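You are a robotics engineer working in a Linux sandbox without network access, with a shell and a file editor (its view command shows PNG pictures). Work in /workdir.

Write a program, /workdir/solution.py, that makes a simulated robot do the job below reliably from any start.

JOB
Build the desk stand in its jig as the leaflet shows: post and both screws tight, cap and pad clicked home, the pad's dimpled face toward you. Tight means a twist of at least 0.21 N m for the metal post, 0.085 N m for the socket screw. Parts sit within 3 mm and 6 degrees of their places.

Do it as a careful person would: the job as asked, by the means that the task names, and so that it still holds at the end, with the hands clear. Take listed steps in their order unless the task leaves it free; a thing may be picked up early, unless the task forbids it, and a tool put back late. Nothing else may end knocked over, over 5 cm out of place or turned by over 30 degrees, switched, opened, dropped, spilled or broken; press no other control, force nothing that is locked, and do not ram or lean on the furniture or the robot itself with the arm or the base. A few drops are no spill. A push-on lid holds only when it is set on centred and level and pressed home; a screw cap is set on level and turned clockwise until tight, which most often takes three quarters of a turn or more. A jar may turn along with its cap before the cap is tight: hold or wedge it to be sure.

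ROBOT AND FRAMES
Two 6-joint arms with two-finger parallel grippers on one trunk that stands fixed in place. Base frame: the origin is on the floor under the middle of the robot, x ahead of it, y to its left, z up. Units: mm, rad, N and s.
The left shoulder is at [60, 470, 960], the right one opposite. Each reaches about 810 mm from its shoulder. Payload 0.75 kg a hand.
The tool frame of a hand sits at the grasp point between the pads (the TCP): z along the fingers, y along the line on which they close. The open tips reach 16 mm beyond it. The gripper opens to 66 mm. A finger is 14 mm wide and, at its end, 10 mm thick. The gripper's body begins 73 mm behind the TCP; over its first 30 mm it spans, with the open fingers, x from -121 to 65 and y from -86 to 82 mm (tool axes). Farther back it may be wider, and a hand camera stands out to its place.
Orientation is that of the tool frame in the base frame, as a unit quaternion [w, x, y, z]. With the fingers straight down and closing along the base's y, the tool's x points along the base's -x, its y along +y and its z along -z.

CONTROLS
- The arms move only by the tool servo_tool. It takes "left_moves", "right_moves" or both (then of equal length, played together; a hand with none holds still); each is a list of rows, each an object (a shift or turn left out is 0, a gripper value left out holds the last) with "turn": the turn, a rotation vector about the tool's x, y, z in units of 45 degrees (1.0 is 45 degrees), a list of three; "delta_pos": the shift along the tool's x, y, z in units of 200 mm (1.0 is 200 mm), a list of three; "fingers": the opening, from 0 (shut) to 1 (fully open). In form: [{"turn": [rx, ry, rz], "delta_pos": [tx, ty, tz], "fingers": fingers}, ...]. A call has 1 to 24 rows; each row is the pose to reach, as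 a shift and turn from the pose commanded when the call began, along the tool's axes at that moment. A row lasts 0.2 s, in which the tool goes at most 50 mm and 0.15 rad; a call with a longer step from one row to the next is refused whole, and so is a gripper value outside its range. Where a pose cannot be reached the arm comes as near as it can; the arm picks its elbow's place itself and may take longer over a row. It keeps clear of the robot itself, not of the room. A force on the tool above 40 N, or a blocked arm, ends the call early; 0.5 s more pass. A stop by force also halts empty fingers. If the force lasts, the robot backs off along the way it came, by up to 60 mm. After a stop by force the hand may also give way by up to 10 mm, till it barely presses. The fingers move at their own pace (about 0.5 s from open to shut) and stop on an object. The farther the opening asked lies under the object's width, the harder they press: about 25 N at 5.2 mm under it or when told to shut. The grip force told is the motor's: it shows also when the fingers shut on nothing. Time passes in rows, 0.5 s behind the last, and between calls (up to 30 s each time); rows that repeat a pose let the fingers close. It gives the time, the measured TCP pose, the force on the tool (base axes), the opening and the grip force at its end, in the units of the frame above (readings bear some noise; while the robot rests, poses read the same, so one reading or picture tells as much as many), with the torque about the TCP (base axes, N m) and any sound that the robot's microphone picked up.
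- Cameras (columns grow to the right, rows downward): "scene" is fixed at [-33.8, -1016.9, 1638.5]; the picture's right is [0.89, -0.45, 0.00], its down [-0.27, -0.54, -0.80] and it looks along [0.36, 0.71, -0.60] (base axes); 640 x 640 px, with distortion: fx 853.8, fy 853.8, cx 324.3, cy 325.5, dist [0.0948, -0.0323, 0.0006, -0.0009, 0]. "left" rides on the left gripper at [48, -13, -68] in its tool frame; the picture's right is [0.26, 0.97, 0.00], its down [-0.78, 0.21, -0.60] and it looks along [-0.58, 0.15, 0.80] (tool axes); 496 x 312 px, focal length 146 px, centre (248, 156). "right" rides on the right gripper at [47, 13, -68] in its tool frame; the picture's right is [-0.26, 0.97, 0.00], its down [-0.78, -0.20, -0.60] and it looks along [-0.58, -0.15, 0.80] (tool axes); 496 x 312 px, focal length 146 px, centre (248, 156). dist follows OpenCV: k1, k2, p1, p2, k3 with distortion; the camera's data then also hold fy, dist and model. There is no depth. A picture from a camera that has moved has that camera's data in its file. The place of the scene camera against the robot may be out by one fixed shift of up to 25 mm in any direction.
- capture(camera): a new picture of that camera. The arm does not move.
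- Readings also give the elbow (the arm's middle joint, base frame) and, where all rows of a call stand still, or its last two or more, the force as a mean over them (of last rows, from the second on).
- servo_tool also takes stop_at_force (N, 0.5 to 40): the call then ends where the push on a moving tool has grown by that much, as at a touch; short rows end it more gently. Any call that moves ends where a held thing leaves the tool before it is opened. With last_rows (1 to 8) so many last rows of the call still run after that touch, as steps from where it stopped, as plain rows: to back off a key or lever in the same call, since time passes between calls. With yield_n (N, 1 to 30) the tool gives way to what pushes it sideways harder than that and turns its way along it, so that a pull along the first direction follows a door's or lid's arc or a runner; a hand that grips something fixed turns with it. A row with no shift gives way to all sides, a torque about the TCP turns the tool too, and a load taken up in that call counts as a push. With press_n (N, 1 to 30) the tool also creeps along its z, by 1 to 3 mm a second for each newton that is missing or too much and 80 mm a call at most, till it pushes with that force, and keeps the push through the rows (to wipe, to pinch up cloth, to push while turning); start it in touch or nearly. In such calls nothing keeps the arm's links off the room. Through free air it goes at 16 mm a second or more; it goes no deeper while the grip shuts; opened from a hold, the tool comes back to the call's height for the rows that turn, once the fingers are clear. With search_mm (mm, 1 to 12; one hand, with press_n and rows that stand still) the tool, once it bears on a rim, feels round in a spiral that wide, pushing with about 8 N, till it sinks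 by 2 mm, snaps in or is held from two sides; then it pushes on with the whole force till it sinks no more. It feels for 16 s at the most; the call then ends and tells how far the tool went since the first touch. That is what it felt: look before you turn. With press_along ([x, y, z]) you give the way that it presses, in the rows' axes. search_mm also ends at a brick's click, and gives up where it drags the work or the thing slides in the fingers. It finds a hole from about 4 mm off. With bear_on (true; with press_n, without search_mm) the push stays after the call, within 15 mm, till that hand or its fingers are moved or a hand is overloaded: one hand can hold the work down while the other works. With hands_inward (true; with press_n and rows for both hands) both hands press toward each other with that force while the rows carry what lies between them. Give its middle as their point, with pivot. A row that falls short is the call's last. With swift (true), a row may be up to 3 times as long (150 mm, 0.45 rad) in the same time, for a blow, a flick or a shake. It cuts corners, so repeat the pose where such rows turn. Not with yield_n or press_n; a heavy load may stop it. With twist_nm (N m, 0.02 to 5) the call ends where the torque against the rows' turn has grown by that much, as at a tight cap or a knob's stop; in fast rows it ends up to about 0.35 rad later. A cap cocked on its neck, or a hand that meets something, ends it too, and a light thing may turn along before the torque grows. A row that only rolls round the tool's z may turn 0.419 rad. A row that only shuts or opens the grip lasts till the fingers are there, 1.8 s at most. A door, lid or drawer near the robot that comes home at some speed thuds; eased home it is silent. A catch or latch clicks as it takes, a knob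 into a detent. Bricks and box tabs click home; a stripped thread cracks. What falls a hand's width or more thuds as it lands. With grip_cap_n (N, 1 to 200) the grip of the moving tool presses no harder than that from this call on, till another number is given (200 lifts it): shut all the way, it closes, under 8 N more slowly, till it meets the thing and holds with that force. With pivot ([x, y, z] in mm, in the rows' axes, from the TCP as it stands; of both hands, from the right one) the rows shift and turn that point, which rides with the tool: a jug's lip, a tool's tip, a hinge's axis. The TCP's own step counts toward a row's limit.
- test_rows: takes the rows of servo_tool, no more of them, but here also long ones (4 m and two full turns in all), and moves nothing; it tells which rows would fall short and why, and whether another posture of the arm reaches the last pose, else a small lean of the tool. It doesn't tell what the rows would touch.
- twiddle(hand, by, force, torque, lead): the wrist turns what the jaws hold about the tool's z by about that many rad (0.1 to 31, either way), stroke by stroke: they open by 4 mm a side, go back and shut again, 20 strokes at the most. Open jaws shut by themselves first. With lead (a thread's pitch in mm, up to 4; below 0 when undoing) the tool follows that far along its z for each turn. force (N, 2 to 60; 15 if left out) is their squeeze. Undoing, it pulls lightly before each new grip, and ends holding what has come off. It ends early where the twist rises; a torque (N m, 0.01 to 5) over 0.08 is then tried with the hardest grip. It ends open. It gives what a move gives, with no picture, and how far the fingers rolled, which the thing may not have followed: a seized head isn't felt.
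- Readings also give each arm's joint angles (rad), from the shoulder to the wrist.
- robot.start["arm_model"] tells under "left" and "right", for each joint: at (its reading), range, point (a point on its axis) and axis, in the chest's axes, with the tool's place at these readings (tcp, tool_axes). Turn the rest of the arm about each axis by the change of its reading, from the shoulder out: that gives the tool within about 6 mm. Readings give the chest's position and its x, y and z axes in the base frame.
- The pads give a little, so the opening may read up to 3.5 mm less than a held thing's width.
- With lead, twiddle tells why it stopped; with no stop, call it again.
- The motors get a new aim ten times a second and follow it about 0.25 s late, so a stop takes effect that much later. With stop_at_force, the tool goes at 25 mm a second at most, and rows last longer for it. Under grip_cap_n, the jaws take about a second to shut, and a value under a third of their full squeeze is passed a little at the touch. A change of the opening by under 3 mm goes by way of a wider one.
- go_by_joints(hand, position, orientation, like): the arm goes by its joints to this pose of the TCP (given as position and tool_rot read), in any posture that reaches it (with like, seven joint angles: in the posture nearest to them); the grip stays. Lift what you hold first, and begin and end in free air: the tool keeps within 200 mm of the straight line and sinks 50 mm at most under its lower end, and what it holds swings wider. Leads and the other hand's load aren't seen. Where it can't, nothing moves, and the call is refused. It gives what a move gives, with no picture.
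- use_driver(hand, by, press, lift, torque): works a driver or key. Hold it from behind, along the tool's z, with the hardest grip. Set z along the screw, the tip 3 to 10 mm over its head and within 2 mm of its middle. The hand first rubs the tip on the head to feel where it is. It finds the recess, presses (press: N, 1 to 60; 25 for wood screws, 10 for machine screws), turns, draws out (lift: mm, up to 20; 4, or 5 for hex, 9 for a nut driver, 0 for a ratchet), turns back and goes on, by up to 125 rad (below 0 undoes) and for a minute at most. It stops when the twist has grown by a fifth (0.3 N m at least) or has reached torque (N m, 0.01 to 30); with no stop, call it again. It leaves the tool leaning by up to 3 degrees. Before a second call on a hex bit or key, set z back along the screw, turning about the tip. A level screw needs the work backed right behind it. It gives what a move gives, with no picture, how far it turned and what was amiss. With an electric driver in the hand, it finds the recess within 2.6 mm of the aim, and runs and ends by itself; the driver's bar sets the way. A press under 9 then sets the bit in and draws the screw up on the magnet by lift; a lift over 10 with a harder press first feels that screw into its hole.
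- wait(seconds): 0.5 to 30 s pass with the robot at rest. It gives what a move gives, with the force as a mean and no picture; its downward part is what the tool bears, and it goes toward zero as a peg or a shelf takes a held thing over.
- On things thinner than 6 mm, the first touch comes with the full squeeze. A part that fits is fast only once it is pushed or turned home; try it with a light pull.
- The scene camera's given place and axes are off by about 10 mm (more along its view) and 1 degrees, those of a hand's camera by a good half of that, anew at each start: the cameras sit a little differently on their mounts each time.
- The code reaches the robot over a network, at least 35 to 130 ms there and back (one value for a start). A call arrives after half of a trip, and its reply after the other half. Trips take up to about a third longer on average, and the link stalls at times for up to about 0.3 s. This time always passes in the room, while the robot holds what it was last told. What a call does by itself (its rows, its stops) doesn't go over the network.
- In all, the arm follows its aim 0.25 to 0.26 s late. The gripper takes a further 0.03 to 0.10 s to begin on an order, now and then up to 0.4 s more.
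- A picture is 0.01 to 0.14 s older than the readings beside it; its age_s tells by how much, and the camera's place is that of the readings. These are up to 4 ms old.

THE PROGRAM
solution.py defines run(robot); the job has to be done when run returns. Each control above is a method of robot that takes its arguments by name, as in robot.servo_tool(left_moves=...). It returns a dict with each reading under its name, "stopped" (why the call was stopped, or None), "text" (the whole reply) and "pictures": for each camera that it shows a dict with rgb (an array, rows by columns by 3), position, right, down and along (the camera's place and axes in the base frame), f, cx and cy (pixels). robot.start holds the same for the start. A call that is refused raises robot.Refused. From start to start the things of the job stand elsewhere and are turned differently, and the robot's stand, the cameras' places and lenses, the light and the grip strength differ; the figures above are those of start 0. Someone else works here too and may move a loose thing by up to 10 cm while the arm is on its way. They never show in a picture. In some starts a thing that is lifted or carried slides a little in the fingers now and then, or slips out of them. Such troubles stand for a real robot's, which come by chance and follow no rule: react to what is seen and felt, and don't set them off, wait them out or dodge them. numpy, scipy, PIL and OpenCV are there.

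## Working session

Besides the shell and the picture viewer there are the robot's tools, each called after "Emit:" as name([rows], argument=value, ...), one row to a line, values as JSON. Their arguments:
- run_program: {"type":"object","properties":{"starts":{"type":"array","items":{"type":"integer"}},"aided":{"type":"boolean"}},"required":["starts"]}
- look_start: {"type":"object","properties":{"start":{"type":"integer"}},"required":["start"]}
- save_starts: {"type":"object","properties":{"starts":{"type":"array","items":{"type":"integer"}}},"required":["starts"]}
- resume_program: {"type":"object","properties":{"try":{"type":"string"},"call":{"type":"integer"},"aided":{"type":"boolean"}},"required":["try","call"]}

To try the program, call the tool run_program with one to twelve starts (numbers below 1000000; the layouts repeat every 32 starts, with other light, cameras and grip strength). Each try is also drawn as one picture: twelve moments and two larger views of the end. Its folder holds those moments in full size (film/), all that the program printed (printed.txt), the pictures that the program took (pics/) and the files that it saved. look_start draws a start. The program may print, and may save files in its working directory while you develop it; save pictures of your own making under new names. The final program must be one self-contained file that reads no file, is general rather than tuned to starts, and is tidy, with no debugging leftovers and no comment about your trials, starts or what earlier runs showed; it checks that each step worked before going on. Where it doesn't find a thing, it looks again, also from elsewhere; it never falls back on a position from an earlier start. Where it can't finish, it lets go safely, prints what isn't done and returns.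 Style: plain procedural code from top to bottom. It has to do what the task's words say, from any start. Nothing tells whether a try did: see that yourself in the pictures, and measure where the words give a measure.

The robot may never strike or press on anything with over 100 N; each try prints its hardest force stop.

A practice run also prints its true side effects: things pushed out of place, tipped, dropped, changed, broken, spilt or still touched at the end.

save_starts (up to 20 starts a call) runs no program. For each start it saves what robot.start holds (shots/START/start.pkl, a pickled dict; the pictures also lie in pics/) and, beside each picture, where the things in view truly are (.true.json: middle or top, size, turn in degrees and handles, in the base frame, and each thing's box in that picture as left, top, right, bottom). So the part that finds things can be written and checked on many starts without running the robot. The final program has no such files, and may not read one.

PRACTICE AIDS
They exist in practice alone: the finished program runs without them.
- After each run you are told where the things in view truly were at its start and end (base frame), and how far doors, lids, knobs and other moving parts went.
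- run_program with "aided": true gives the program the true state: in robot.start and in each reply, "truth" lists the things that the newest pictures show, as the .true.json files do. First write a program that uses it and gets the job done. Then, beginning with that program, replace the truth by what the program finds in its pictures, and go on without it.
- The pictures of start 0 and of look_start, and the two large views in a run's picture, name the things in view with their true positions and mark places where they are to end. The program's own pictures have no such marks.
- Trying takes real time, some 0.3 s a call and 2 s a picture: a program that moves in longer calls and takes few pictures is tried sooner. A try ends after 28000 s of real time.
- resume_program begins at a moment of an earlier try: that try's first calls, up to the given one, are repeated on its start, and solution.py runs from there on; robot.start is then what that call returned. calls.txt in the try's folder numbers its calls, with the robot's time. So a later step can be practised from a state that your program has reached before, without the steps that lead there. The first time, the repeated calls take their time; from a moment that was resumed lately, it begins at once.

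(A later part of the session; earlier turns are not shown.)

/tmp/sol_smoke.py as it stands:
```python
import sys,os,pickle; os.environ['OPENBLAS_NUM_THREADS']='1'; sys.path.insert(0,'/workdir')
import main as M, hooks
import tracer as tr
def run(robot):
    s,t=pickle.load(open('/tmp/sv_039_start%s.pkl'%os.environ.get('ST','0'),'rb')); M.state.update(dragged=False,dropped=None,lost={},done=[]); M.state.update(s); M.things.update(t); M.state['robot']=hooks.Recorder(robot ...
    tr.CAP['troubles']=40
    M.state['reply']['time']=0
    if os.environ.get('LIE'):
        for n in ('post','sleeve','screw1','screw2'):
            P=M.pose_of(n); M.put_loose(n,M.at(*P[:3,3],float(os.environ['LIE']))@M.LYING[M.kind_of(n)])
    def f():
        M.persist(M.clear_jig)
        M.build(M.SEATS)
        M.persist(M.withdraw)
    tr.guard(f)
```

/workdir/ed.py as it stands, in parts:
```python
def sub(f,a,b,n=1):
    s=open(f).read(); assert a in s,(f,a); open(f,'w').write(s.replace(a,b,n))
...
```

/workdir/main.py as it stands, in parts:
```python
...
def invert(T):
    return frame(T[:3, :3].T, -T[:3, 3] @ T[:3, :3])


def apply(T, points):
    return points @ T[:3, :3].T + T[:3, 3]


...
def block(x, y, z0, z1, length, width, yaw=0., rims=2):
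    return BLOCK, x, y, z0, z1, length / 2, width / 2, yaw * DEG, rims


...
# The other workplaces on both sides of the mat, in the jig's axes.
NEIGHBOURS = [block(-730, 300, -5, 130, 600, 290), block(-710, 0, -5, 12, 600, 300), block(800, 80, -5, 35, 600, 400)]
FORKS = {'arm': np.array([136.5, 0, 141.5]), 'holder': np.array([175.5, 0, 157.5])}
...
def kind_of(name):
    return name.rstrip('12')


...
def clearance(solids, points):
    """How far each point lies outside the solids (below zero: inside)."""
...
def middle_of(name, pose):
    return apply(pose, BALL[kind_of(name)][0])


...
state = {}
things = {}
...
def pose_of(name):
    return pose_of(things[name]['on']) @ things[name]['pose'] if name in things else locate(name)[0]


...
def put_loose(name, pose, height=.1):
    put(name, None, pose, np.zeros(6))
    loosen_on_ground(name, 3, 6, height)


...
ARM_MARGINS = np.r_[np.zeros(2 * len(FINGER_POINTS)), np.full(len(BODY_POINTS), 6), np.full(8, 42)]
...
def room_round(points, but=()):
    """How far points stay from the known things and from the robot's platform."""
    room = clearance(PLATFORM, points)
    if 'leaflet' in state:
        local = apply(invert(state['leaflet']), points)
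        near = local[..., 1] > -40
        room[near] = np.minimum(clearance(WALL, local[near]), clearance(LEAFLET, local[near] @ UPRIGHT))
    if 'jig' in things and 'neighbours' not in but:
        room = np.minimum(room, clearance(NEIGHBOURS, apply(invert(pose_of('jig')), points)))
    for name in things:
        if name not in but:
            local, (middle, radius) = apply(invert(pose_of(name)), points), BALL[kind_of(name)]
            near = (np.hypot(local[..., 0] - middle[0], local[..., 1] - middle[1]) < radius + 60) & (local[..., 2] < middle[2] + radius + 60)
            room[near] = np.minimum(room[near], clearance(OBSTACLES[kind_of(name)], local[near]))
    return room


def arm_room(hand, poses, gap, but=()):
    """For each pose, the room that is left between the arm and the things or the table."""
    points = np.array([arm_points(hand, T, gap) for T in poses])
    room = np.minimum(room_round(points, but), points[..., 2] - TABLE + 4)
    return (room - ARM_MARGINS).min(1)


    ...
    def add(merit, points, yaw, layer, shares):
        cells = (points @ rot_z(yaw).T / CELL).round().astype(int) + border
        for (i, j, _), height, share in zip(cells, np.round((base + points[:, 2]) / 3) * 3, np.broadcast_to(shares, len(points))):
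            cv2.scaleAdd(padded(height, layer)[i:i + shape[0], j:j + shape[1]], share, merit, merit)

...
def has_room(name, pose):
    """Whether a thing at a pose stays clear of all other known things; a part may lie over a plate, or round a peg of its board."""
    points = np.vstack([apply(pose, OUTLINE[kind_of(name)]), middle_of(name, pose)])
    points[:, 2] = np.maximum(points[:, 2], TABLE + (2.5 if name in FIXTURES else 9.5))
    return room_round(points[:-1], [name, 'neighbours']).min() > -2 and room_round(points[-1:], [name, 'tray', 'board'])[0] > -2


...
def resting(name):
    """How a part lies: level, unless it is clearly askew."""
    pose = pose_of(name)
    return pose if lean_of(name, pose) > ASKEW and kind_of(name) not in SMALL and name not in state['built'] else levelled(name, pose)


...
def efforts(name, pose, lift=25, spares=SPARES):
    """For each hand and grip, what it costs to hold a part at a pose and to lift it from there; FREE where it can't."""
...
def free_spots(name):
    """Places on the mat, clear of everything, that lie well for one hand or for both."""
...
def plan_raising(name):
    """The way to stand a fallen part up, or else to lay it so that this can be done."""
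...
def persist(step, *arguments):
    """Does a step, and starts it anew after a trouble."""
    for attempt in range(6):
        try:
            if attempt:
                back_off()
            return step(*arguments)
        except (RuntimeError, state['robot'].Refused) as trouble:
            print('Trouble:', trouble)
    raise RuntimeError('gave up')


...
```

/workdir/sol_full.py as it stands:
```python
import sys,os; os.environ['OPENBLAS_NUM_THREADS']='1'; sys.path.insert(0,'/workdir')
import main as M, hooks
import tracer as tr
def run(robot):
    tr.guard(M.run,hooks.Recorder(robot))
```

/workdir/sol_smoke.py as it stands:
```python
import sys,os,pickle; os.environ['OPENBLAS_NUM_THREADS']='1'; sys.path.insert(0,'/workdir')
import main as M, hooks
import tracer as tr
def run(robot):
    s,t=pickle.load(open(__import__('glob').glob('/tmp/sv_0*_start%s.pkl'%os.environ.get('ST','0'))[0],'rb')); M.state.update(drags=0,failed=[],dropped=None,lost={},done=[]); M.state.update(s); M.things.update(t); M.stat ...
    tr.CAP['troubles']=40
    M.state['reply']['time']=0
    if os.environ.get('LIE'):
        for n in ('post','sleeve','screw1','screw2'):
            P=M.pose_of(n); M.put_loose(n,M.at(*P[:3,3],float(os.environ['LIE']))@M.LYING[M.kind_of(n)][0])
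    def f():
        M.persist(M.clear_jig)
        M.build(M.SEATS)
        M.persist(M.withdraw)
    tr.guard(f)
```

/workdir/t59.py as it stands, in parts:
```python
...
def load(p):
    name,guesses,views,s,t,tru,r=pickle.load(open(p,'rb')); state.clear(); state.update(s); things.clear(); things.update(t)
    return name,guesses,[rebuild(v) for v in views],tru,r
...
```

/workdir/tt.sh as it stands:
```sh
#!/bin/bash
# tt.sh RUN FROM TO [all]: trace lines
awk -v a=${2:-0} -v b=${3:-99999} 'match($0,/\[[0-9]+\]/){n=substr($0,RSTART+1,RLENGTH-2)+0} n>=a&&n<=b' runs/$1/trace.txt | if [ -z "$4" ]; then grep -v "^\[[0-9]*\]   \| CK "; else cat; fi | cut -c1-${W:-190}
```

```bash
cd /workdir; cat > e54.py <<'EOF'
from ed import *
sub(j,'''    """Does a step, and starts it anew after a trouble."""''','''    """Does a step, and starts it anew after a trouble or after a search that came up empty."""''')
sub(j,"except (RuntimeError, state['robot'].Refused) as trouble:","except (RuntimeError, LookupError, ValueError, state['robot'].Refused) as trouble:")
EOF
python e54.py; python build.py; cat > t64.py <<'EOF'
import sys,os; os.environ['OPENBLAS_NUM_THREADS']='1'
import main as M,glob,pickle
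from main import *
seen=set(); N=list(M.NEIGHBOURS)
for p in sorted(glob.glob('runs/05*/ck_survey.pkl')+glob.glob('runs/04[2-5]_*/ck_survey.pkl'),reverse=True):
    L=int(p.split('start')[1].split('/')[0])%32
    if L in seen or L%2!=int(sys.argv[1]): continue
    seen.add(L); s,t=pickle.load(open(p,'rb'))[:2]; state.clear(); state.update(s); things.clear(); things.update(t); out=[]
    for name in ('dome','post','sleeve','cap','holder','arm','collar'):
        if name in things:
            x=apply(invert(pose_of('jig')),middle_of(name,pose_of(name)))[0]
            if x<-270 or x>400:
                M.NEIGHBOURS[:]=N; a=efforts(name,resting(name)).min(); M.NEIGHBOURS[:]=[]; b=efforts(name,resting(name)).min()
                if a>b+.5 or a>20: out.append((name,round(x),round(a,1),round(b,1)))
    print(L,out,end=' ')
EOF
python t64.py 0 > /tmp/a.txt & python t64.py 1; wait; cat /tmp/a.txt; cp sol_smoke.py solution.py; LIE=1 ST=12 timeout 200 python smoke.py 5000 1500 2>&1 | tail -5; cp sol_full.py solution.py; cp main.py m057.py; rm -rf src_057; cp -r src src_057
```

```text
11 [] 9 [('holder', 461, np.float64(0.9), np.float64(0.2))] 3 [] 1 [] 19 [] 17 [] 7 [] 5 [] 31 [] 21 [] 23 [] 29 [] 25 [] 15 [] 13 [] 27 [('holder', 466, np.float64(0.8), np.float64(0.2))] 14 [] 8 [] 2 [] 0 [] 10 [] 6 [] 4 [] 26 [] 20 [] 16 [] 30 [] 28 [] 22 [('sleeve', -319, np.float64(1.3), np.float64(0.1))] 18 [] 12 [] 24 [] [183] Trouble: no grip reaches the post
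[183] Trouble: no grip reaches the post
[183] Trouble: no grip reaches the post
[183] Trouble: no grip reaches the post
 53 s
```

```bash
cd /workdir; cat > t65.py <<'EOF'
import sys,os; os.environ['OPENBLAS_NUM_THREADS']='1'
import importlib,pickle,glob
M=importlib.import_module(sys.argv[1]); import numpy as np
for S in (12,0):
  for name in ('post','sleeve','screw1'):
    out=[]
    for yaw in (0,1,2.5):
        s,t=pickle.load(open(glob.glob('/tmp/sv_0*_start%d.pkl'%S)[0],'rb')); M.state.update(s); M.things.clear(); M.things.update(t)
        L=M.LYING[M.kind_of(name)]; L=L[0] if isinstance(L,list) else L
        P=M.pose_of(name); M.put_loose(name,M.at(*P[:3,3],yaw)@L); out.append(round(float(M.efforts(name,M.resting(name)).min()),1))
    print(sys.argv[1],S,name,P[:2,3].round(),out)
EOF
python t65.py m054 > /tmp/a.txt & python t65.py main; wait; cat /tmp/a.txt
```

```text
main 12 post [280. -38.] [0.8, 4.1, 1.8]
main 12 sleeve [639. 171.] [1.6, 10000.0, 0.6]
main 12 screw1 [ 404. -108.] [4.5, 9.0, 2.9]
main 0 post [446. 313.] [0.5, 0.8, 0.4]
main 0 sleeve [629. 191.] [0.8, 5.0, 0.4]
main 0 screw1 [498.  26.] [2.4, 1.8, 1.6]
m054 12 post [280. -38.] [0.8, 4.1, 1.8]
m054 12 sleeve [639. 171.] [1.6, 10000.0, 0.6]
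m054 12 screw1 [ 404. -108.] [4.5, 9.0, 2.9]
m054 0 post [446. 313.] [0.5, 0.8, 0.4]
m054 0 sleeve [629. 191.] [0.8, 5.0, 0.4]
m054 0 screw1 [498.  26.] [2.4, 1.8, 1.6]
```

```bash
cd /workdir; cp sol_smoke.py solution.py; LIE=0.1 ST=0 timeout 200 python smoke.py 5000 1500 2>&1 | tail -5; cp sol_full.py solution.py
```

```text
[150] Trouble: no grip reaches the post
[150] Trouble: no grip reaches the post
[150] Trouble: no grip reaches the post
[150] Trouble: no grip reaches the post
 7 s
```

```bash
cd /workdir; cat > t66.py <<'EOF'
import sys,os; os.environ['OPENBLAS_NUM_THREADS']='1'
import importlib,pickle,glob
M=importlib.import_module(sys.argv[1]); import numpy as np
for S in (0,):
  for name in ('post','sleeve','screw1'):
        s,t=pickle.load(open(glob.glob('/tmp/sv_0*_start%d.pkl'%S)[0],'rb')); M.state.update(s); M.things.clear(); M.things.update(t)
        L=M.LYING[M.kind_of(name)]; L=L[0] if isinstance(L,list) else L
        P=M.pose_of(name); M.put_loose(name,M.at(*P[:3,3],.1)@L)
        print(sys.argv[1],name,[s[:2,3].tolist() for s in M.free_spots(name)],end=' ')
        try: w=M.plan_raising(name); print(round(w['cost'],1),w['hand'],w['spot'][:3,3])
        except RuntimeError as e: print(e)
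EOF
python t66.py m054 > /tmp/a.txt & python t66.py main; wait; cat /tmp/a.txt
```

```text
main post [] no grip reaches the post
main sleeve [[350.0, -420.0]] no grip reaches the sleeve
main screw1 [[335.0, 180.0], [440.0, -345.0], [440.0, 45.0], [425.0, 120.0], [335.0, 255.0]] 13.2 left [330.6        187.62102355 752.5       ]
m054 post [[365.0, 375.0], [425.0, 330.0], [500.0, 330.0]] 3.4 left [365. 375. 750.]
m054 sleeve [[350.0, 375.0], [350.0, -435.0], [530.0, 330.0], [425.0, 390.0]] 11.1 left [330.         340.35898385 770.        ]
m054 screw1 [[335.0, 225.0], [335.0, -450.0], [440.0, 45.0], [335.0, 150.0], [425.0, 120.0]] 13.3 left [327.37897645 229.4        752.5       ]
```

```bash
cd /workdir; cat > e55.py <<'EOF'
from ed import *
sub(g,"NEIGHBOURS = [block(-730, 300, -5, 130, 600, 290), block(-710, 0, -5, 12, 600, 300), block(800, 80, -5, 35, 600, 400)]","NEIGHBOURS = [block(-730, 300, -5, 130, 600, 290), block(820, 80, -5, 35, 600, 400)]")
sub(m,"""    if 'jig' in things and 'neighbours' not in but:
        room = np.minimum(room, clearance(NEIGHBOURS, apply(invert(pose_of('jig')), points)))
""","")
sub(m,"""    return (room - ARM_MARGINS).min(1)""","""    if 'jig' in things:
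        room = np.minimum(room, clearance(NEIGHBOURS, apply(invert(pose_of('jig')), points)))
    return (room - ARM_MARGINS).min(1)""")
sub(f,"[name, 'neighbours']","[name]")
EOF
python e55.py; python build.py; cp sol_smoke.py solution.py; LIE=0.1 ST=0 timeout 200 python smoke.py 5000 1500 2>&1 | tail -5; cp sol_full.py solution.py; cp main.py m057.py; rm -rf src_057; cp -r src src_057
```

```text
 130 s
```

Emit:
run_program(starts=[129,130,133,136,140,141,143,146,150,152], aided=true)

```text
start 129: the program ran to its end; ended at 2011 s after 1661 calls; force stops 0; side effects: none; picture: runs/057_start129/film.png
truly, at the start (base frame, mm): foot plate middle [339.0, 169.0, 776.0], turned -68.0 degrees; steel weight middle [465.0, 275.0, 769.0], turned -90.0 degrees; steel weight middle [465.0, 180.0, 769.0], turned -90.0 degrees; base dome middle [330.0, 329.0, 766.0], turned -5.0 degrees; grip sleeve middle [551.0, 328.0, 790.0], turned -49.0 degrees; arm collar middle [641.0, -362.0, 765.0], turned 5.0 degrees; swivel arm middle [343.0, -348.0, 766.0], turned -75.0 degrees; pad holder middle [349.0, -254.0, 766.0], turned 178.0 degrees; nylon washer middle [528.0, 54.0, 767.0], turned -98.0 degrees; brass cup washer middle [516.0, -31.0, 769.0], turned -98.0 degrees; nylon washer middle [522.0, 11.0, 767.0], turned -98.0 degrees; brass cup washer middle [510.0, -74.0, 769.0], turned -98.0 degrees; metal post middle [456.0, 114.0, 805.0], turned -79.0 degrees; post cap middle [309.0, -455.0, 757.0], turned -96.0 degrees; sample charging pad middle [550.0, -345.0, 820.0], turned -90.0 degrees; socket screw middle [524.0, -226.0, 759.0], turned -45.0 degrees
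truly, at the end (base frame, mm): foot plate middle [359.0, 4.0, 784.0], turned -90.0 degrees; base dome middle [365.0, 4.0, 778.0], turned -22.0 degrees; grip sleeve middle [365.0, 5.0, 835.0], turned -33.0 degrees; arm collar middle [365.0, -15.0, 892.0], turned -90.0 degrees; swivel arm middle [365.0, -89.0, 908.0], turned -90.0 degrees; pad holder middle [365.0, -150.0, 924.0], turned -90.0 degrees; nylon washer middle [365.0, -45.0, 890.0], turned -112.0 degrees; brass cup washer middle [365.0, -45.0, 908.0], turned -53.0 degrees; nylon washer middle [365.0, -133.0, 907.0], turned -80.0 degrees; brass cup washer middle [364.0, -133.0, 925.0], turned -71.0 degrees; post cap middle [365.0, 4.0, 905.0], turned -35.0 degrees; sample charging pad middle [365.0, -167.0, 981.0], turned -90.0 degrees; socket screw middle [365.0, -133.0, 925.0], turned -81.0 degrees; socket screw middle [365.0, -45.0, 908.0], turned 47.0 degrees; bottom shell middle [335.0, -559.0, 771.0], turned 0.0 degrees; green test lead middle [376.0, 432.0, 752.0]

start 130: the program ran to its end; ended at 2633 s after 1850 calls; force stops 0; side effects: none; picture: runs/057_start130/film.png
truly, at the start (base frame, mm): foot plate middle [341.0, 238.0, 776.0], turned 0.0 degrees; steel weight middle [465.0, 325.0, 769.0], turned -90.0 degrees; steel weight middle [465.0, 230.0, 769.0], turned -90.0 degrees; base dome middle [325.0, 367.0, 766.0], turned -160.0 degrees; grip sleeve middle [658.0, 308.0, 790.0], turned 169.0 degrees; arm collar middle [292.0, -222.0, 765.0], turned -48.0 degrees; swivel arm middle [380.0, -273.0, 766.0], turned -106.0 degrees; pad holder middle [318.0, -407.0, 766.0], turned -24.0 degrees; nylon washer middle [507.0, 137.0, 767.0], turned -85.0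 degrees; brass cup washer middle [514.0, 51.0, 769.0], turned -85.0 degrees; nylon washer middle [511.0, 94.0, 767.0], turned -85.0 degrees; brass cup washer middle [517.0, 8.0, 769.0], turned -85.0 degrees; metal post middle [595.0, 267.0, 805.0], turned 74.0 degrees; post cap middle [298.0, -320.0, 757.0], turned -34.0 degrees; sample charging pad middle [523.0, -266.0, 820.0], turned -91.0 degrees; socket screw middle [345.0, 21.0, 767.0], turned -142.0 degrees
truly, at the end (base frame, mm): foot plate middle [359.0, 55.0, 784.0], turned -90.0 degrees; base dome middle [366.0, 55.0, 778.0], turned -155.0 degrees; grip sleeve middle [366.0, 55.0, 835.0], turned 125.0 degrees; arm collar middle [365.0, 35.0, 892.0], turned -90.0 degrees; swivel arm middle [365.0, -39.0, 908.0], turned -90.0 degrees; pad holder middle [365.0, -100.0, 924.0], turned -90.0 degrees; brass cup washer middle [365.0, 5.0, 908.0], turned -113.0 degrees; brass cup washer middle [366.0, -83.0, 925.0], turned -109.0 degrees; post cap middle [365.0, 55.0, 905.0], turned -150.0 degrees; sample charging pad middle [523.0, -266.0, 820.0], turned -91.0 degrees; socket screw middle [365.0, 6.0, 908.0], turned 97.0 degrees; socket screw middle [370.0, 22.0, 898.0], turned 81.0 degrees; hex key middle [461.0, -247.0, 770.0], turned -91.0 degrees; tool board middle [490.0, -265.0, 775.0], turned -91.0 degrees; fastener board middle [514.0, 33.0, 761.0], turned -85.0 degrees; green test lead middle [376.0, 482.0, 752.0]
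[294] Trouble: the dome slipped out
[1034] Trouble: the screw1 is not on its seat
[1060] Trouble: the fingers missed the screw1
[1635] Trouble: the fingers missed the screw2
[1789] Trouble: the screw2 is not to be seen
enough time 1850 15

start 133: the program ran to its end; ended at 2108 s after 1635 calls; force stops 0; side effects: none; picture: runs/057_start133/film.png
truly, at the start (base frame, mm): foot plate middle [373.0, 106.0, 776.0], turned -140.0 degrees; steel weight middle [503.0, 237.0, 769.0], turned -81.0 degrees; steel weight middle [518.0, 143.0, 769.0], turned -81.0 degrees; base dome middle [397.0, 277.0, 766.0], turned -178.0 degrees; grip sleeve middle [545.0, 329.0, 790.0], turned -69.0 degrees; arm collar middle [334.0, -340.0, 765.0], turned 72.0 degrees; swivel arm middle [280.0, -37.0, 766.0], turned 77.0 degrees; pad holder middle [611.0, -439.0, 766.0], turned 56.0 degrees; nylon washer middle [524.0, 54.0, 767.0], turned -89.0 degrees; brass cup washer middle [526.0, -31.0, 769.0], turned -89.0 degrees; nylon washer middle [525.0, 11.0, 767.0], turned -89.0 degrees; brass cup washer middle [527.0, -74.0, 769.0], turned -89.0 degrees; metal post middle [448.0, -11.0, 805.0], turned -169.0 degrees; post cap middle [362.0, -499.0, 757.0], turned -129.0 degrees; sample charging pad middle [515.0, -427.0, 820.0], turned -79.0 degrees; socket screw middle [607.0, 134.0, 759.0], turned 12.0 degrees
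truly, at the end (base frame, mm): foot plate middle [359.0, -45.0, 784.0], turned -90.0 degrees; base dome middle [366.0, -45.0, 778.0], turned 166.0 degrees; grip sleeve middle [365.0, -45.0, 835.0], turned 172.0 degrees; arm collar middle [366.0, -66.0, 892.0], turned -89.0 degrees; swivel arm middle [366.0, -139.0, 908.0], turned -91.0 degrees; pad holder middle [365.0, -201.0, 924.0], turned -90.0 degrees; nylon washer middle [367.0, -95.0, 890.0], turned -108.0 degrees; brass cup washer middle [366.0, -95.0, 908.0], turned -70.0 degrees; nylon washer middle [365.0, -184.0, 907.0], turned 90.0 degrees; brass cup washer middle [365.0, -184.0, 925.0], turned -64.0 degrees; post cap middle [365.0, -45.0, 905.0], turned -54.0 degrees; sample charging pad middle [366.0, -217.0, 981.0], turned -90.0 degrees; socket screw middle [367.0, -95.0, 908.0], turned -56.0 degrees; socket screw middle [365.0, -184.0, 925.0], turned -44.0 degrees; bottom shell middle [335.0, -609.0, 771.0], turned 0.0 degrees; green test lead middle [376.0, 382.0, 752.0]

start 136: the program ran to its end; ended at 661 s after 286 calls; force stops 1, the hardest at 40 N; side effects: none; picture: runs/057_start136/film.png
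truly, at the start (base frame, mm): foot plate middle [357.0, 172.0, 776.0], turned -85.0 degrees; steel weight middle [470.0, 276.0, 769.0], turned -87.0 degrees; steel weight middle [476.0, 182.0, 769.0], turned -87.0 degrees; base dome middle [353.0, 291.0, 766.0], turned 170.0 degrees; grip sleeve middle [671.0, 318.0, 790.0], turned 124.0 degrees; arm collar middle [334.0, -277.0, 765.0], turned -149.0 degrees; swivel arm middle [665.0, -375.0, 766.0], turned -56.0 degrees; pad holder middle [504.0, -161.0, 766.0], turned 11.0 degrees; nylon washer middle [520.0, 105.0, 767.0], turned -90.0 degrees; brass cup washer middle [520.0, 19.0, 769.0], turned -90.0 degrees; nylon washer middle [520.0, 62.0, 767.0], turned -90.0 degrees; brass cup washer middle [520.0, -24.0, 769.0], turned -90.0 degrees; metal post middle [606.0, 186.0, 805.0], turned -72.0 degrees; post cap middle [364.0, -372.0, 757.0], turned 55.0 degrees; sample charging pad middle [538.0, -367.0, 820.0], turned -91.0 degrees; socket screw middle [327.0, -5.0, 767.0], turned -138.0 degrees
truly, at the end (base frame, mm): foot plate middle [357.0, 172.0, 776.0], turned -85.0 degrees; steel weight middle [470.0, 276.0, 769.0], turned -87.0 degrees; steel weight middle [476.0, 182.0, 769.0], turned -87.0 degrees; base dome middle [353.0, 291.0, 766.0], turned 170.0 degrees; grip sleeve middle [671.0, 318.0, 790.0], turned 124.0 degrees; arm collar middle [334.0, -277.0, 765.0], turned -149.0 degrees; swivel arm middle [665.0, -375.0, 766.0], turned -56.0 degrees; pad holder middle [504.0, -161.0, 766.0], turned 11.0 degrees; nylon washer middle [520.0, 105.0, 767.0], turned -90.0 degrees; brass cup washer middle [520.0, 19.0, 769.0], turned -90.0 degrees; nylon washer middle [520.0, 62.0, 767.0], turned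 -90.0 degrees; brass cup washer middle [520.0, -24.0, 769.0], turned -90.0 degrees; metal post middle [606.0, 186.0, 805.0], turned -72.0 degrees; post cap middle [364.0, -372.0, 757.0], turned 55.0 degrees; sample charging pad middle [538.0, -367.0, 820.0], turned -91.0 degrees; socket screw middle [399.0, 22.0, 762.0], turned 154.0 degrees
[96] Trouble: the fingers missed the screw2
[136] Trouble: the fingers missed the screw2
[184] Trouble: the screw2 slipped out
[215] Trouble: the fingers missed the screw2
[253] Trouble: the fingers missed the screw2
[284] Trouble: the fingers missed the screw2
[284] Not done: foot, weight1, weight2, dome, post, sleeve, collar, cap, nylon1, arm, cup1, nylon2, screw1, holder, cup2, screw2, pad

start 140: the program ran to its end; ended at 1953 s after 1570 calls; force stops 0; side effects: none; picture: runs/057_start140/film.png
truly, at the start (base frame, mm): foot plate middle [309.0, 89.0, 776.0], turned -147.0 degrees; steel weight middle [491.0, 230.0, 769.0], turned -120.0 degrees; steel weight middle [443.0, 148.0, 769.0], turned -120.0 degrees; base dome middle [323.0, 249.0, 766.0], turned 16.0 degrees; grip sleeve middle [640.0, 169.0, 790.0], turned 105.0 degrees; arm collar middle [284.0, -380.0, 765.0], turned 77.0 degrees; swivel arm middle [379.0, -349.0, 766.0], turned -127.0 degrees; pad holder middle [649.0, -388.0, 766.0], turned 150.0 degrees; nylon washer middle [481.0, -27.0, 767.0], turned -77.0 degrees; brass cup washer middle [500.0, -111.0, 769.0], turned -77.0 degrees; nylon washer middle [490.0, -69.0, 767.0], turned -77.0 degrees; brass cup washer middle [509.0, -153.0, 769.0], turned -77.0 degrees; metal post middle [282.0, -36.0, 805.0], turned 107.0 degrees; post cap middle [378.0, -492.0,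 757.0], turned 101.0 degrees; sample charging pad middle [544.0, -403.0, 820.0], turned -91.0 degrees; socket screw middle [405.0, -109.0, 767.0], turned -2.0 degrees
truly, at the end (base frame, mm): foot plate middle [360.0, -45.0, 784.0], turned -90.0 degrees; base dome middle [366.0, -45.0, 778.0], turned -45.0 degrees; grip sleeve middle [366.0, -45.0, 835.0], turned 77.0 degrees; arm collar middle [366.0, -65.0, 892.0], turned -89.0 degrees; swivel arm middle [366.0, -139.0, 908.0], turned -91.0 degrees; pad holder middle [365.0, -201.0, 924.0], turned -91.0 degrees; brass cup washer middle [366.0, -95.0, 908.0], turned -77.0 degrees; brass cup washer middle [365.0, -184.0, 925.0], turned -61.0 degrees; post cap middle [366.0, -45.0, 905.0], turned 152.0 degrees; sample charging pad middle [365.0, -217.0, 981.0], turned -90.0 degrees; socket screw middle [365.0, -183.0, 925.0], turned 27.0 degrees; socket screw middle [366.0, -94.0, 908.0], turned 42.0 degrees; blue test lead middle [376.0, 470.0, 752.0]; bottom shell middle [335.0, -609.0, 771.0], turned 0.0 degrees; purple test lead middle [376.0, 558.0, 752.0]; green test lead middle [376.0, 382.0, 752.0]
[1112] DRAGGED 1 est[ 516 -407  758] err(3.7 -2.5 -0.8) tilt 0 yaw -92/-91

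start 141: the program ran to its end; ended at 2901 s after 2082 calls; force stops 4, the hardest at 40 N; side effects: ds pad is still touched; picture: runs/057_start141/film.png
truly, at the start (base frame, mm): foot plate middle [373.0, 36.0, 776.0], turned -37.0 degrees; steel weight middle [516.0, 189.0, 769.0], turned -85.0 degrees; steel weight middle [525.0, 94.0, 769.0], turned -85.0 degrees; base dome middle [399.0, 222.0, 766.0], turned -2.0 degrees; grip sleeve middle [700.0, 145.0, 790.0], turned -47.0 degrees; arm collar middle [349.0, -351.0, 765.0], turned -16.0 degrees; swivel arm middle [429.0, -406.0, 766.0], turned -86.0 degrees; pad holder middle [664.0, -437.0, 766.0], turned 54.0 degrees; nylon washer middle [566.0, -20.0, 767.0], turned -92.0 degrees; brass cup washer middle [564.0, -106.0, 769.0], turned -92.0 degrees; nylon washer middle [565.0, -63.0, 767.0], turned -92.0 degrees; brass cup washer middle [563.0, -149.0, 769.0], turned -92.0 degrees; metal post middle [624.0, 118.0, 805.0], turned 28.0 degrees; post cap middle [425.0, -519.0, 757.0], turned -74.0 degrees; sample charging pad middle [577.0, -486.0, 820.0], turned -94.0 degrees; socket screw middle [354.0, -427.0, 759.0], turned 161.0 degrees
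truly, at the end (base frame, mm): foot plate middle [409.0, -95.0, 784.0], turned -90.0 degrees; base dome middle [415.0, -95.0, 778.0], turned -33.0 degrees; grip sleeve middle [414.0, -95.0, 835.0], turned -72.0 degrees; arm collar middle [415.0, -116.0, 892.0], turned -90.0 degrees; swivel arm middle [415.0, -190.0, 908.0], turned -90.0 degrees; pad holder middle [415.0, -251.0, 924.0], turned -90.0 degrees; brass cup washer middle [415.0, -145.0, 908.0], turned -60.0 degrees; brass cup washer middle [415.0, -234.0, 925.0], turned -65.0 degrees; post cap middle [415.0, -95.0, 904.0], turned 5.0 degrees; sample charging pad middle [414.0, -269.0, 1027.0], turned -90.0 degrees; socket screw middle [415.0, -145.0, 908.0], turned 157.0 degrees; socket screw middle [415.0, -234.0, 925.0], turned 143.0 degrees; purple test lead middle [426.0, 508.0, 752.0]; hex key middle [483.0, -463.0, 770.0], turned -94.0 degrees; green test lead middle [426.0, 332.0, 752.0]; fastener board middle [562.0, -125.0, 761.0], turned -91.0 degrees
[147] Trouble: the fingers missed the screw2
[195] Trouble: the fingers missed the screw2
[237] Trouble: the right arm fell short
[1300] DRAGGED 1 est[ 540 -491  759] err(-3.8 -6.5 -0.4) tilt 0 yaw -94/-94 
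[1492] Trouble: an arm was stopped
[1523] Trouble: an arm was stopped
[1554] Trouble: an arm was stopped
[1585] Trouble: an arm was stopped
enough time 2082 16

start 143: the program ran to its end; ended at 2437 s after 1877 calls; force stops 0; side effects: none; picture: runs/057_start143/film.png
truly, at the start (base frame, mm): foot plate middle [385.0, 124.0, 776.0], turned 39.0 degrees; steel weight middle [526.0, 275.0, 769.0], turned -65.0 degrees; steel weight middle [566.0, 189.0, 769.0], turned -65.0 degrees; base dome middle [405.0, 290.0, 766.0], turned -80.0 degrees; grip sleeve middle [706.0, 227.0, 790.0], turned -151.0 degrees; arm collar middle [426.0, -376.0, 765.0], turned 27.0 degrees; swivel arm middle [578.0, -201.0, 766.0], turned 147.0 degrees; pad holder middle [734.0, -374.0, 766.0], turned 79.0 degrees; nylon washer middle [591.0, 98.0, 767.0], turned -96.0 degrees; brass cup washer middle [582.0, 13.0, 769.0], turned -96.0 degrees; nylon washer middle [587.0, 56.0, 767.0], turned -96.0 degrees; brass cup washer middle [578.0, -30.0, 769.0], turned -96.0 degrees; metal post middle [463.0, 379.0, 805.0], turned 95.0 degrees; post cap middle [317.0, -323.0, 757.0], turned -55.0 degrees; sample charging pad middle [593.0, -354.0, 820.0], turned -91.0 degrees; socket screw middle [363.0, -234.0, 759.0], turned 8.0 degrees
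truly, at the end (base frame, mm): foot plate middle [409.0, 6.0, 784.0], turned -90.0 degrees; base dome middle [414.0, 5.0, 778.0], turned -125.0 degrees; grip sleeve middle [414.0, 6.0, 835.0], turned -175.0 degrees; arm collar middle [415.0, -15.0, 892.0], turned -91.0 degrees; swivel arm middle [415.0, -89.0, 908.0], turned -90.0 degrees; pad holder middle [415.0, -150.0, 924.0], turned -90.0 degrees; nylon washer middle [414.0, -44.0, 890.0], turned -114.0 degrees; brass cup washer middle [414.0, -44.0, 908.0], turned 80.0 degrees; nylon washer middle [415.0, -133.0, 907.0], turned -99.0 degrees; brass cup washer middle [415.0, -133.0, 925.0], turned -93.0 degrees; metal post middle [415.0, 6.0, 850.0], turned 47.0 degrees; post cap middle [415.0, 6.0, 905.0], turned -22.0 degrees; sample charging pad middle [415.0, -166.0, 981.0], turned -90.0 degrees; socket screw middle [414.0, -44.0, 908.0], turned 45.0 degrees; socket screw middle [415.0, -133.0, 925.0], turned 148.0 degrees; bottom shell middle [385.0, -559.0, 771.0], turned 0.0 degrees
[1029] Trouble: the fingers missed the screw1

start 146: the program ran to its end; ended at 1616 s after 1419 calls; force stops 0; side effects: ds link is still touched; picture: runs/057_start146/film.png
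truly, at the start (base frame, mm): foot plate middle [367.0, 81.0, 776.0], turned 121.0 degrees; steel weight middle [517.0, 227.0, 769.0], turned -90.0 degrees; steel weight middle [517.0, 132.0, 769.0], turned -90.0 degrees; base dome middle [398.0, 276.0, 766.0], turned -135.0 degrees; grip sleeve middle [565.0, 313.0, 790.0], turned -169.0 degrees; arm collar middle [352.0, -315.0, 765.0], turned 51.0 degrees; swivel arm middle [452.0, -435.0, 766.0], turned 96.0 degrees; pad holder middle [671.0, -385.0, 766.0], turned 56.0 degrees; nylon washer middle [524.0, 17.0, 767.0], turned -77.0 degrees; brass cup washer middle [543.0, -67.0, 769.0], turned -77.0 degrees; nylon washer middle [533.0, -25.0, 767.0], turned -77.0 degrees; brass cup washer middle [552.0, -109.0, 769.0], turned -77.0 degrees; metal post middle [640.0, 217.0, 805.0], turned -23.0 degrees; post cap middle [378.0, -488.0, 757.0], turned 16.0 degrees; sample charging pad middle [592.0, -398.0, 820.0], turned -86.0 degrees; socket screw middle [489.0, 73.0, 759.0], turned -39.0 degrees
truly, at the end (base frame, mm): foot plate middle [409.0, -44.0, 784.0], turned -89.0 degrees; base dome middle [416.0, -44.0, 778.0], turned -164.0 degrees; grip sleeve middle [414.0, -44.0, 835.0], turned 118.0 degrees; arm collar middle [418.0, -65.0, 892.0], turned -80.0 degrees; swivel arm middle [416.0, -133.0, 925.0], turned -90.0 degrees; pad holder middle [671.0, -385.0, 766.0], turned 56.0 degrees; nylon washer middle [424.0, -93.0, 888.0], turned -88.0 degrees; nylon washer middle [533.0, -25.0, 767.0], turned -77.0 degrees; brass cup washer middle [552.0, -108.0, 769.0], turned -77.0 degrees; post cap middle [415.0, -44.0, 906.0], turned 68.0 degrees; sample charging pad middle [592.0, -398.0, 820.0],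 turned -86.0 degrees; socket screw middle [447.0, -350.0, 759.0], turned 127.0 degrees; fastener board middle [547.0, -85.0, 761.0], turned -77.0 degrees; blue test lead middle [426.0, 470.0, 752.0]; leaflet middle [733.0, -43.0, 883.0], turned -87.0 degrees; hex key middle [529.0, -386.0, 770.0], turned -86.0 degrees
[126] Trouble: it found no way there; nothing moved
[160] Trouble: it found no way there; nothing moved
[197] Trouble: it found no way there; nothing moved
[1150] Trouble: the arm did not go home
enough time 1419 9

start 150: the program ran to its end; ended at 1330 s after 881 calls; force stops 0; side effects: none; picture: runs/057_start150/film.png
truly, at the start (base frame, mm): foot plate middle [388.0, 115.0, 776.0], turned -72.0 degrees; steel weight middle [524.0, 225.0, 769.0], turned -87.0 degrees; steel weight middle [529.0, 130.0, 769.0], turned -87.0 degrees; base dome middle [390.0, 269.0, 766.0], turned 102.0 degrees; grip sleeve middle [726.0, 273.0, 790.0], turned -154.0 degrees; arm collar middle [352.0, -310.0, 765.0], turned 18.0 degrees; swivel arm middle [446.0, -345.0, 766.0], turned 98.0 degrees; pad holder middle [349.0, -441.0, 766.0], turned -124.0 degrees; nylon washer middle [573.0, 44.0, 767.0], turned -85.0 degrees; brass cup washer middle [582.0, -42.0, 769.0], turned -85.0 degrees; nylon washer middle [577.0, 1.0, 767.0], turned -85.0 degrees; brass cup washer middle [586.0, -85.0, 769.0], turned -85.0 degrees; metal post middle [488.0, 317.0, 805.0], turned -72.0 degrees; post cap middle [519.0, -257.0, 757.0], turned -17.0 degrees; sample charging pad middle [592.0, -397.0, 820.0], turned -93.0 degrees; socket screw middle [498.0, -110.0, 759.0], turned -168.0 degrees
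truly, at the end (base frame, mm): foot plate middle [409.0, -45.0, 784.0], turned -90.0 degrees; base dome middle [415.0, -45.0, 778.0], turned 73.0 degrees; grip sleeve middle [415.0, -45.0, 835.0], turned 142.0 degrees; arm collar middle [414.0, -66.0, 892.0], turned -92.0 degrees; swivel arm middle [446.0, -345.0, 766.0], turned 98.0 degrees; pad holder middle [349.0, -441.0, 766.0], turned -124.0 degrees; nylon washer middle [431.0, -101.0, 759.0], turned 170.0 degrees; brass cup washer middle [581.0, -41.0, 769.0], turned -84.0 degrees; nylon washer middle [576.0, 2.0, 767.0], turned -84.0 degrees; brass cup washer middle [585.0, -84.0, 769.0], turned -84.0 degrees; metal post middle [415.0, -45.0, 850.0], turned -132.0 degrees; post cap middle [414.0, -45.0, 906.0], turned 28.0 degrees; sample charging pad middle [592.0, -397.0, 820.0], turned -93.0 degrees; socket screw middle [498.0, -110.0, 759.0], turned -168.0 degrees; socket screw middle [513.0, -156.0, 759.0], turned 27.0 degrees; bottom shell middle [385.0, -609.0, 771.0], turned 0.0 degrees
[729] Trouble: the nylon1 is not on its seat
[841] Trouble: the nylon1 is not to be seen
enough time 881 8

start 152: the program ran to its end; ended at 1619 s after 1052 calls; force stops 0; side effects: none; picture: runs/057_start152/film.png
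truly, at the start (base frame, mm): foot plate middle [414.0, 147.0, 776.0], turned -48.0 degrees; steel weight middle [542.0, 245.0, 769.0], turned -92.0 degrees; steel weight middle [539.0, 150.0, 769.0], turned -92.0 degrees; base dome middle [406.0, 279.0, 766.0], turned 0.0 degrees; grip sleeve middle [686.0, 278.0, 790.0], turned 99.0 degrees; arm collar middle [371.0, -261.0, 765.0], turned 167.0 degrees; swivel arm middle [400.0, -361.0, 766.0], turned -129.0 degrees; pad holder middle [567.0, -294.0, 766.0], turned 84.0 degrees; nylon washer middle [571.0, 32.0, 767.0], turned -92.0 degrees; brass cup washer middle [569.0, -54.0, 769.0], turned -92.0 degrees; nylon washer middle [570.0, -11.0, 767.0], turned -92.0 degrees; brass cup washer middle [568.0, -97.0, 769.0], turned -92.0 degrees; metal post middle [707.0, 195.0, 805.0], turned 51.0 degrees; post cap middle [390.0, -469.0, 757.0], turned -103.0 degrees; sample charging pad middle [610.0, -438.0, 820.0], turned -89.0 degrees; socket screw middle [319.0, -162.0, 759.0], turned -38.0 degrees
truly, at the end (base frame, mm): foot plate middle [409.0, -45.0, 784.0], turned -90.0 degrees; base dome middle [416.0, -44.0, 778.0], turned -29.0 degrees; grip sleeve middle [415.0, -45.0, 835.0], turned 40.0 degrees; arm collar middle [415.0, -65.0, 892.0], turned -90.0 degrees; swivel arm middle [415.0, -139.0, 908.0], turned -90.0 degrees; pad holder middle [567.0, -294.0, 766.0], turned 84.0 degrees; nylon washer middle [568.0, -10.0, 767.0], turned -91.0 degrees; brass cup washer middle [567.0, -96.0, 769.0], turned -91.0 degrees; post cap middle [415.0, -45.0, 905.0], turned -57.0 degrees; sample charging pad middle [610.0, -438.0, 820.0], turned -89.0 degrees; socket screw middle [319.0, -162.0, 759.0],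 turned -38.0 degrees; hex key middle [548.0, -422.0, 770.0], turned -89.0 degrees; tool board middle [577.0, -439.0, 775.0], turned -89.0 degrees; fastener board middle [567.0, -72.0, 761.0], turned -91.0 degrees; blue test lead middle [426.0, 470.0, 752.0]; bottom shell middle [485.0, -609.0, 771.0], turned 0.0 degrees
[73] Trouble: the foot slipped out
[847] Trouble: the cup1 slipped out
[980] Trouble: the cup1 is not to be seen
enough time 1052 10
```

```bash
cd /workdir; echo == 136; ./tt.sh 057_start136 55 190 | cut -c1-190 | head -48; echo == 141; ./tt.sh 057_start141 55 240 | cut -c1-190 | head -40; echo == 146;  ./tt.sh 057_start146 55 200 | cut -c1-190 | head -24
```

```text
== 136
[56] seen_close screw1 True [446. -58. 750.] 66 65 24 23 30 29 26 27 27 35 34 29 27 25 65  est[445 -57 750] err(118.1 -52.3 -8.0) tilt 0
[60] seen_close screw2 True [320.  -4. 758.] 29 29 26 23 9 29 7 12 26 14 24 22 6 13 37 LYING est[313 -15 761] err(-85.5 -37.2 6.9) tilt 78
[64] seen_close screw2 True [313. -15. 761.] 40 34 28 25 31 40 36 16 32 18 25 25 11 26 40 LYING est[310 -18 761] err(-89.5 -39.8 6.9) tilt 78
[64] find_again screw2   est[310 -18 761] err(-89.5 -39.8 6.9) tilt 78
[64] PLAN screw2 left cost 15.4 tilt 80 w 18.5 LYING relay [275. 144.] lying
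[71] approach screw2 False 0.19 est[305 -17 761] err(-93.7 -38.9 6.9) tilt 78
[77] seen_close screw2 True [305. -17. 761.] 42 38 26 25 30 42 38 18 34 25 25 28 11 24 43 LYING est[305 -18 761] err(-94.1 -39.7 6.9) tilt 78
[77] find_again screw2   est[305 -18 761] err(-94.1 -39.7 6.9) tilt 78
[77] PLAN screw2 left cost 12.6 tilt 54 w 9.6 LYING relay [455.   0.]
[83] approach screw2 True 0.33 est[305 -16 761] err(-93.7 -38.3 6.9) tilt 78
[96] !! Trouble: the fingers missed the screw2
[104] seen_close screw2 True [305. -16. 761.] 40 38 37 26 33 40 35 14 35 15 27 26 13 21 41 LYING est[305 -18 761] err(-94.2 -40.1 6.9) tilt 78
[104] find_again screw2   est[305 -18 761] err(-94.2 -40.1 6.9) tilt 78
[104] PLAN screw2 left cost 11.4 tilt 42 w 9.6 LYING relay [365. 105.]
[111] approach screw2 False 0.24 est[306 -17 761] err(-93.3 -38.6 6.9) tilt 78
[117] seen_close screw2 True [306. -17. 761.] 41 36 26 26 33 42 34 21 35 8 25 24 11 21 39 LYING est[305 -18 761] err(-94.0 -40.4 6.9) tilt 78
[117] find_again screw2   est[305 -18 761] err(-94.0 -40.4 6.9) tilt 78
[117] PLAN screw2 left cost 12.6 tilt 54 w 9.6 LYING relay [455.   0.]
[123] approach screw2 True 0.36 est[307 -16 761] err(-92.2 -38.2 6.9) tilt 78
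[136] !! Trouble: the fingers missed the screw2
[144] seen_close screw2 True [307. -16. 761.] 38 38 27 25 33 38 35 18 34 25 25 27 11 21 38 LYING est[305 -18 761] err(-93.6 -40.1 6.9) tilt 78
[144] find_again screw2   est[305 -18 761] err(-93.6 -40.1 6.9) tilt 78
[144] PLAN screw2 left cost 11.4 tilt 42 w 9.6 LYING relay [365. 105.]
[151] approach screw2 False 0.23 est[306 -17 761] err(-93.0 -38.5 6.9) tilt 78
[157] seen_close screw2 True [306. -17. 761.] 38 37 29 26 30 38 33 21 34 26 24 25 15 25 39 LYING est[305 -19 761] err(-93.8 -41.0 6.9) tilt 78
[157] find_again screw2   est[305 -19 761] err(-93.8 -41.0 6.9) tilt 78
[157] PLAN screw2 left cost 12.6 tilt 54 w 9.6 LYING relay [455.   0.]
[163] approach screw2 True 0.36 est[307 -16 761] err(-92.3 -38.2 6.9) tilt 78
[183] grasp screw2 left gap 11.3 F 25.6
[184] order servo_tool RuntimeError('the screw2 slipped out') None
[184] !! Trouble: the screw2 slipped out
== 141
[56] seen_close screw1 True [ 350. -430.  750.] 73 74 26 10 35 28 30 37 35 35 32 31 32 30 73  est[ 351 -430  750] err(-3.3 -3.4 0.0) tilt 0
[61] seen_close screw2 False [ 448. -114.  758.] 6 5 -4 -3 -1 -9 -8 -7 1 -2 -13 3 13 23 24  
[66] seen_close screw2 False [ 560. -228.  756.] 30 28 24 26 30 22 36 26 27 15 18 38 33 19 29  
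[70] seen_close screw2 False [356. -36. 750.] 16 15 18 33 7 10 39 15 6 36 9 9 23 4 -7 31  
[76] seen_close screw2 False [528. 390. 750.] 19 15 24 25 12 0 14 15 15 13 10 4 -4 10 4  
[80] seen_close screw2 False [524. 426. 750.] 7 6 17 5 10 6 16 11 7 7 3 3 5 10 -2  
[85] seen_close screw2 False [ 528. -240.  750.] 11 10 11 11 -1 -7 -11 14 13 5 1 9 19 15 3 18  
[90] seen_close screw2 False [ 468. -272.  758.] 3 -12 20 8 -10 9 -11 -18 -6 -19 7 16 7 5 6  
[96] seen_close screw2 False [ 564. -510.  756.] 10 10 14 13 5 3 10 12 9 15 13 15 14 7 5  
[101] seen_close screw2 False [484. 208. 750.] 11 17 20 2 7 35 28 6 27 24 0 21 4 0 34  
[106] seen_close screw2 False [ 448. -114.  758.] 9 9 -8 2 12 -7 -7 -1 -7 1 8 5 16 16 27  
[122] seen_close screw2 True [421. -43. 760.] 57 32 26 18 6 21 10 22 19 21 27 57 58 13 61 LYING est[421 -42 761] err(67.3 385.1 10.9) tilt 0
[122] find_again screw2   est[421 -42 761] err(67.3 385.1 10.9) tilt 0
[122] PLAN screw2 right cost 10.9 tilt 54 w 9.6 LYING relay [ 440. -330.]
[127] approach screw2 True 0.60 est[421 -44 761] err(67.1 383.1 10.9) tilt 0
[147] !! Trouble: the fingers missed the screw2
[155] seen_close screw2 False [421. -44. 761.] -11 3 -5 -9 -7 14 6 -4 0 -3 -9 -6 -10 -11 -10  
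[171] seen_close screw2 True [435. -34. 758.] 31 31 40 23 22 16 29 28 24 24 14 23 21 15 11 38  est[435 -34 750] err(81.4 393.4 -0.0) tilt 0
[171] find_again screw2   est[435 -34 750] err(81.4 393.4 -0.0) tilt 0
[171] PLAN screw2 right cost 6.9 tilt 6 w 9.6  relay [ 320. -165.]
[175] approach screw2 True 0.39 est[434 -34 750] err(79.9 392.7 -0.0) tilt 0
[195] !! Trouble: the fingers missed the screw2
[199] seen_close screw2 False [434. -34. 750.] 10 3 10 13 -7 4 21 7 3 10 15 -0 4 -3 -1 2  
[215] seen_close screw2 True [437. -19. 752.] 18 33 20 18 26 21 16 26 19 15 38 49 38 7 51 LYING est[435   0 753] err(80.9 426.8 2.9) tilt 0
[215] find_again screw2   est[435   0 753] err(80.9 426.8 2.9) tilt 0
[215] PLAN screw2 right cost 6.4 tilt 54 w 9.6 LYING relay [ 440. -330.]
[220] approach screw2 True 0.50 est[435   0 753] err(81.4 426.9 2.9) tilt 0
[229] grasp screw2 right gap 8.4 F 27.2
[231] pick screw2   gap 8.4 est[437   0 778] err(83.0 426.6 28.1) tilt 0
[237] !! Trouble: the right arm fell short
== 146
[57] seen_close screw1 True [ 390. -112.  758.] 60 58 38 27 27 21 34 37 31 33 24 29 33 42 60  est[ 390 -112  758] err(-99.1 -184.9 8.0) tilt 0
[62] seen_close screw2 True [478.  80. 750.] 61 61 27 19 14 23 23 26 21 25 19 25 27 27 61  est[478  79 750] err(-10.9 6.3 -0.0) tilt 0
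[68] seen_close screw1 True [ 390. -112.  758.] 55 55 35 19 23 18 28 26 24 24 25 25 28 42 56  est[ 390 -112  758] err(-99.5 -184.7 8.0) tilt 0
[68] find_again screw1   est[ 390 -112  758] err(-99.5 -184.7 8.0) tilt 0
[68] PLAN screw1 right cost 7.0 tilt 24 w 9.6  relay [ 440. -345.]
[73] approach screw1 True 0.36 est[ 389 -111  758] err(-99.8 -184.2 8.0) tilt 0
[82] grasp screw1 right gap 8.4 F 32.4
[84] pick screw1   gap 8.4 est[ 390 -110  784] err(-98.6 -182.7 34.0) tilt 0
s6:3.6 s4:0.1 [98]   look r screw1:0.83
[98] set_down screw1   est[ 441 -345  750] err(-48.1 -417.8 -0.0) tilt 0
[98] PLAN foot left cost 3.6 tilt 18 w 15.6  
[105] approach foot True 0.60 est[351  82 750] err(-11.2 4.2 -0.0) tilt 0 yaw 121/121
[117] grasp foot left gap 14.9 F 31.9
[119] pick foot   gap 14.9 est[351  81 775] err(-12.2 4.4 -1.0) tilt 0 yaw -40/121
[125] bring foot   gap 14.9 est[362  25 767] err(-10.1 3.7 1.6) tilt 1 yaw -92/73
[126] order go_by_joints Refused('it found no way there; nothing moved') None
[126] !! Trouble: it found no way there; nothing moved
s6:2.3 s2:0.1 [141]   look l foot:0.59
[141] set_down foot   est[349  81 750] err(-10.8 4.5 -0.0) tilt 0 yaw 122/121
[141] PLAN foot left cost 3.6 tilt 18 w 15.6  
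[145] approach foot True 0.60 est[349  81 750] err(-10.6 4.2 -0.1) tilt 0 yaw 122/121
[151] grasp foot left gap 14.9 F 32.2
[153] pick foot   gap 14.9 est[349  82 773] err(-12.6 3.8 -1.1) tilt 0 yaw -39/121
[159] bring foot   gap 14.9 est[360  29 769] err(-10.4 4.8 0.3) tilt 1 yaw -90/69
```

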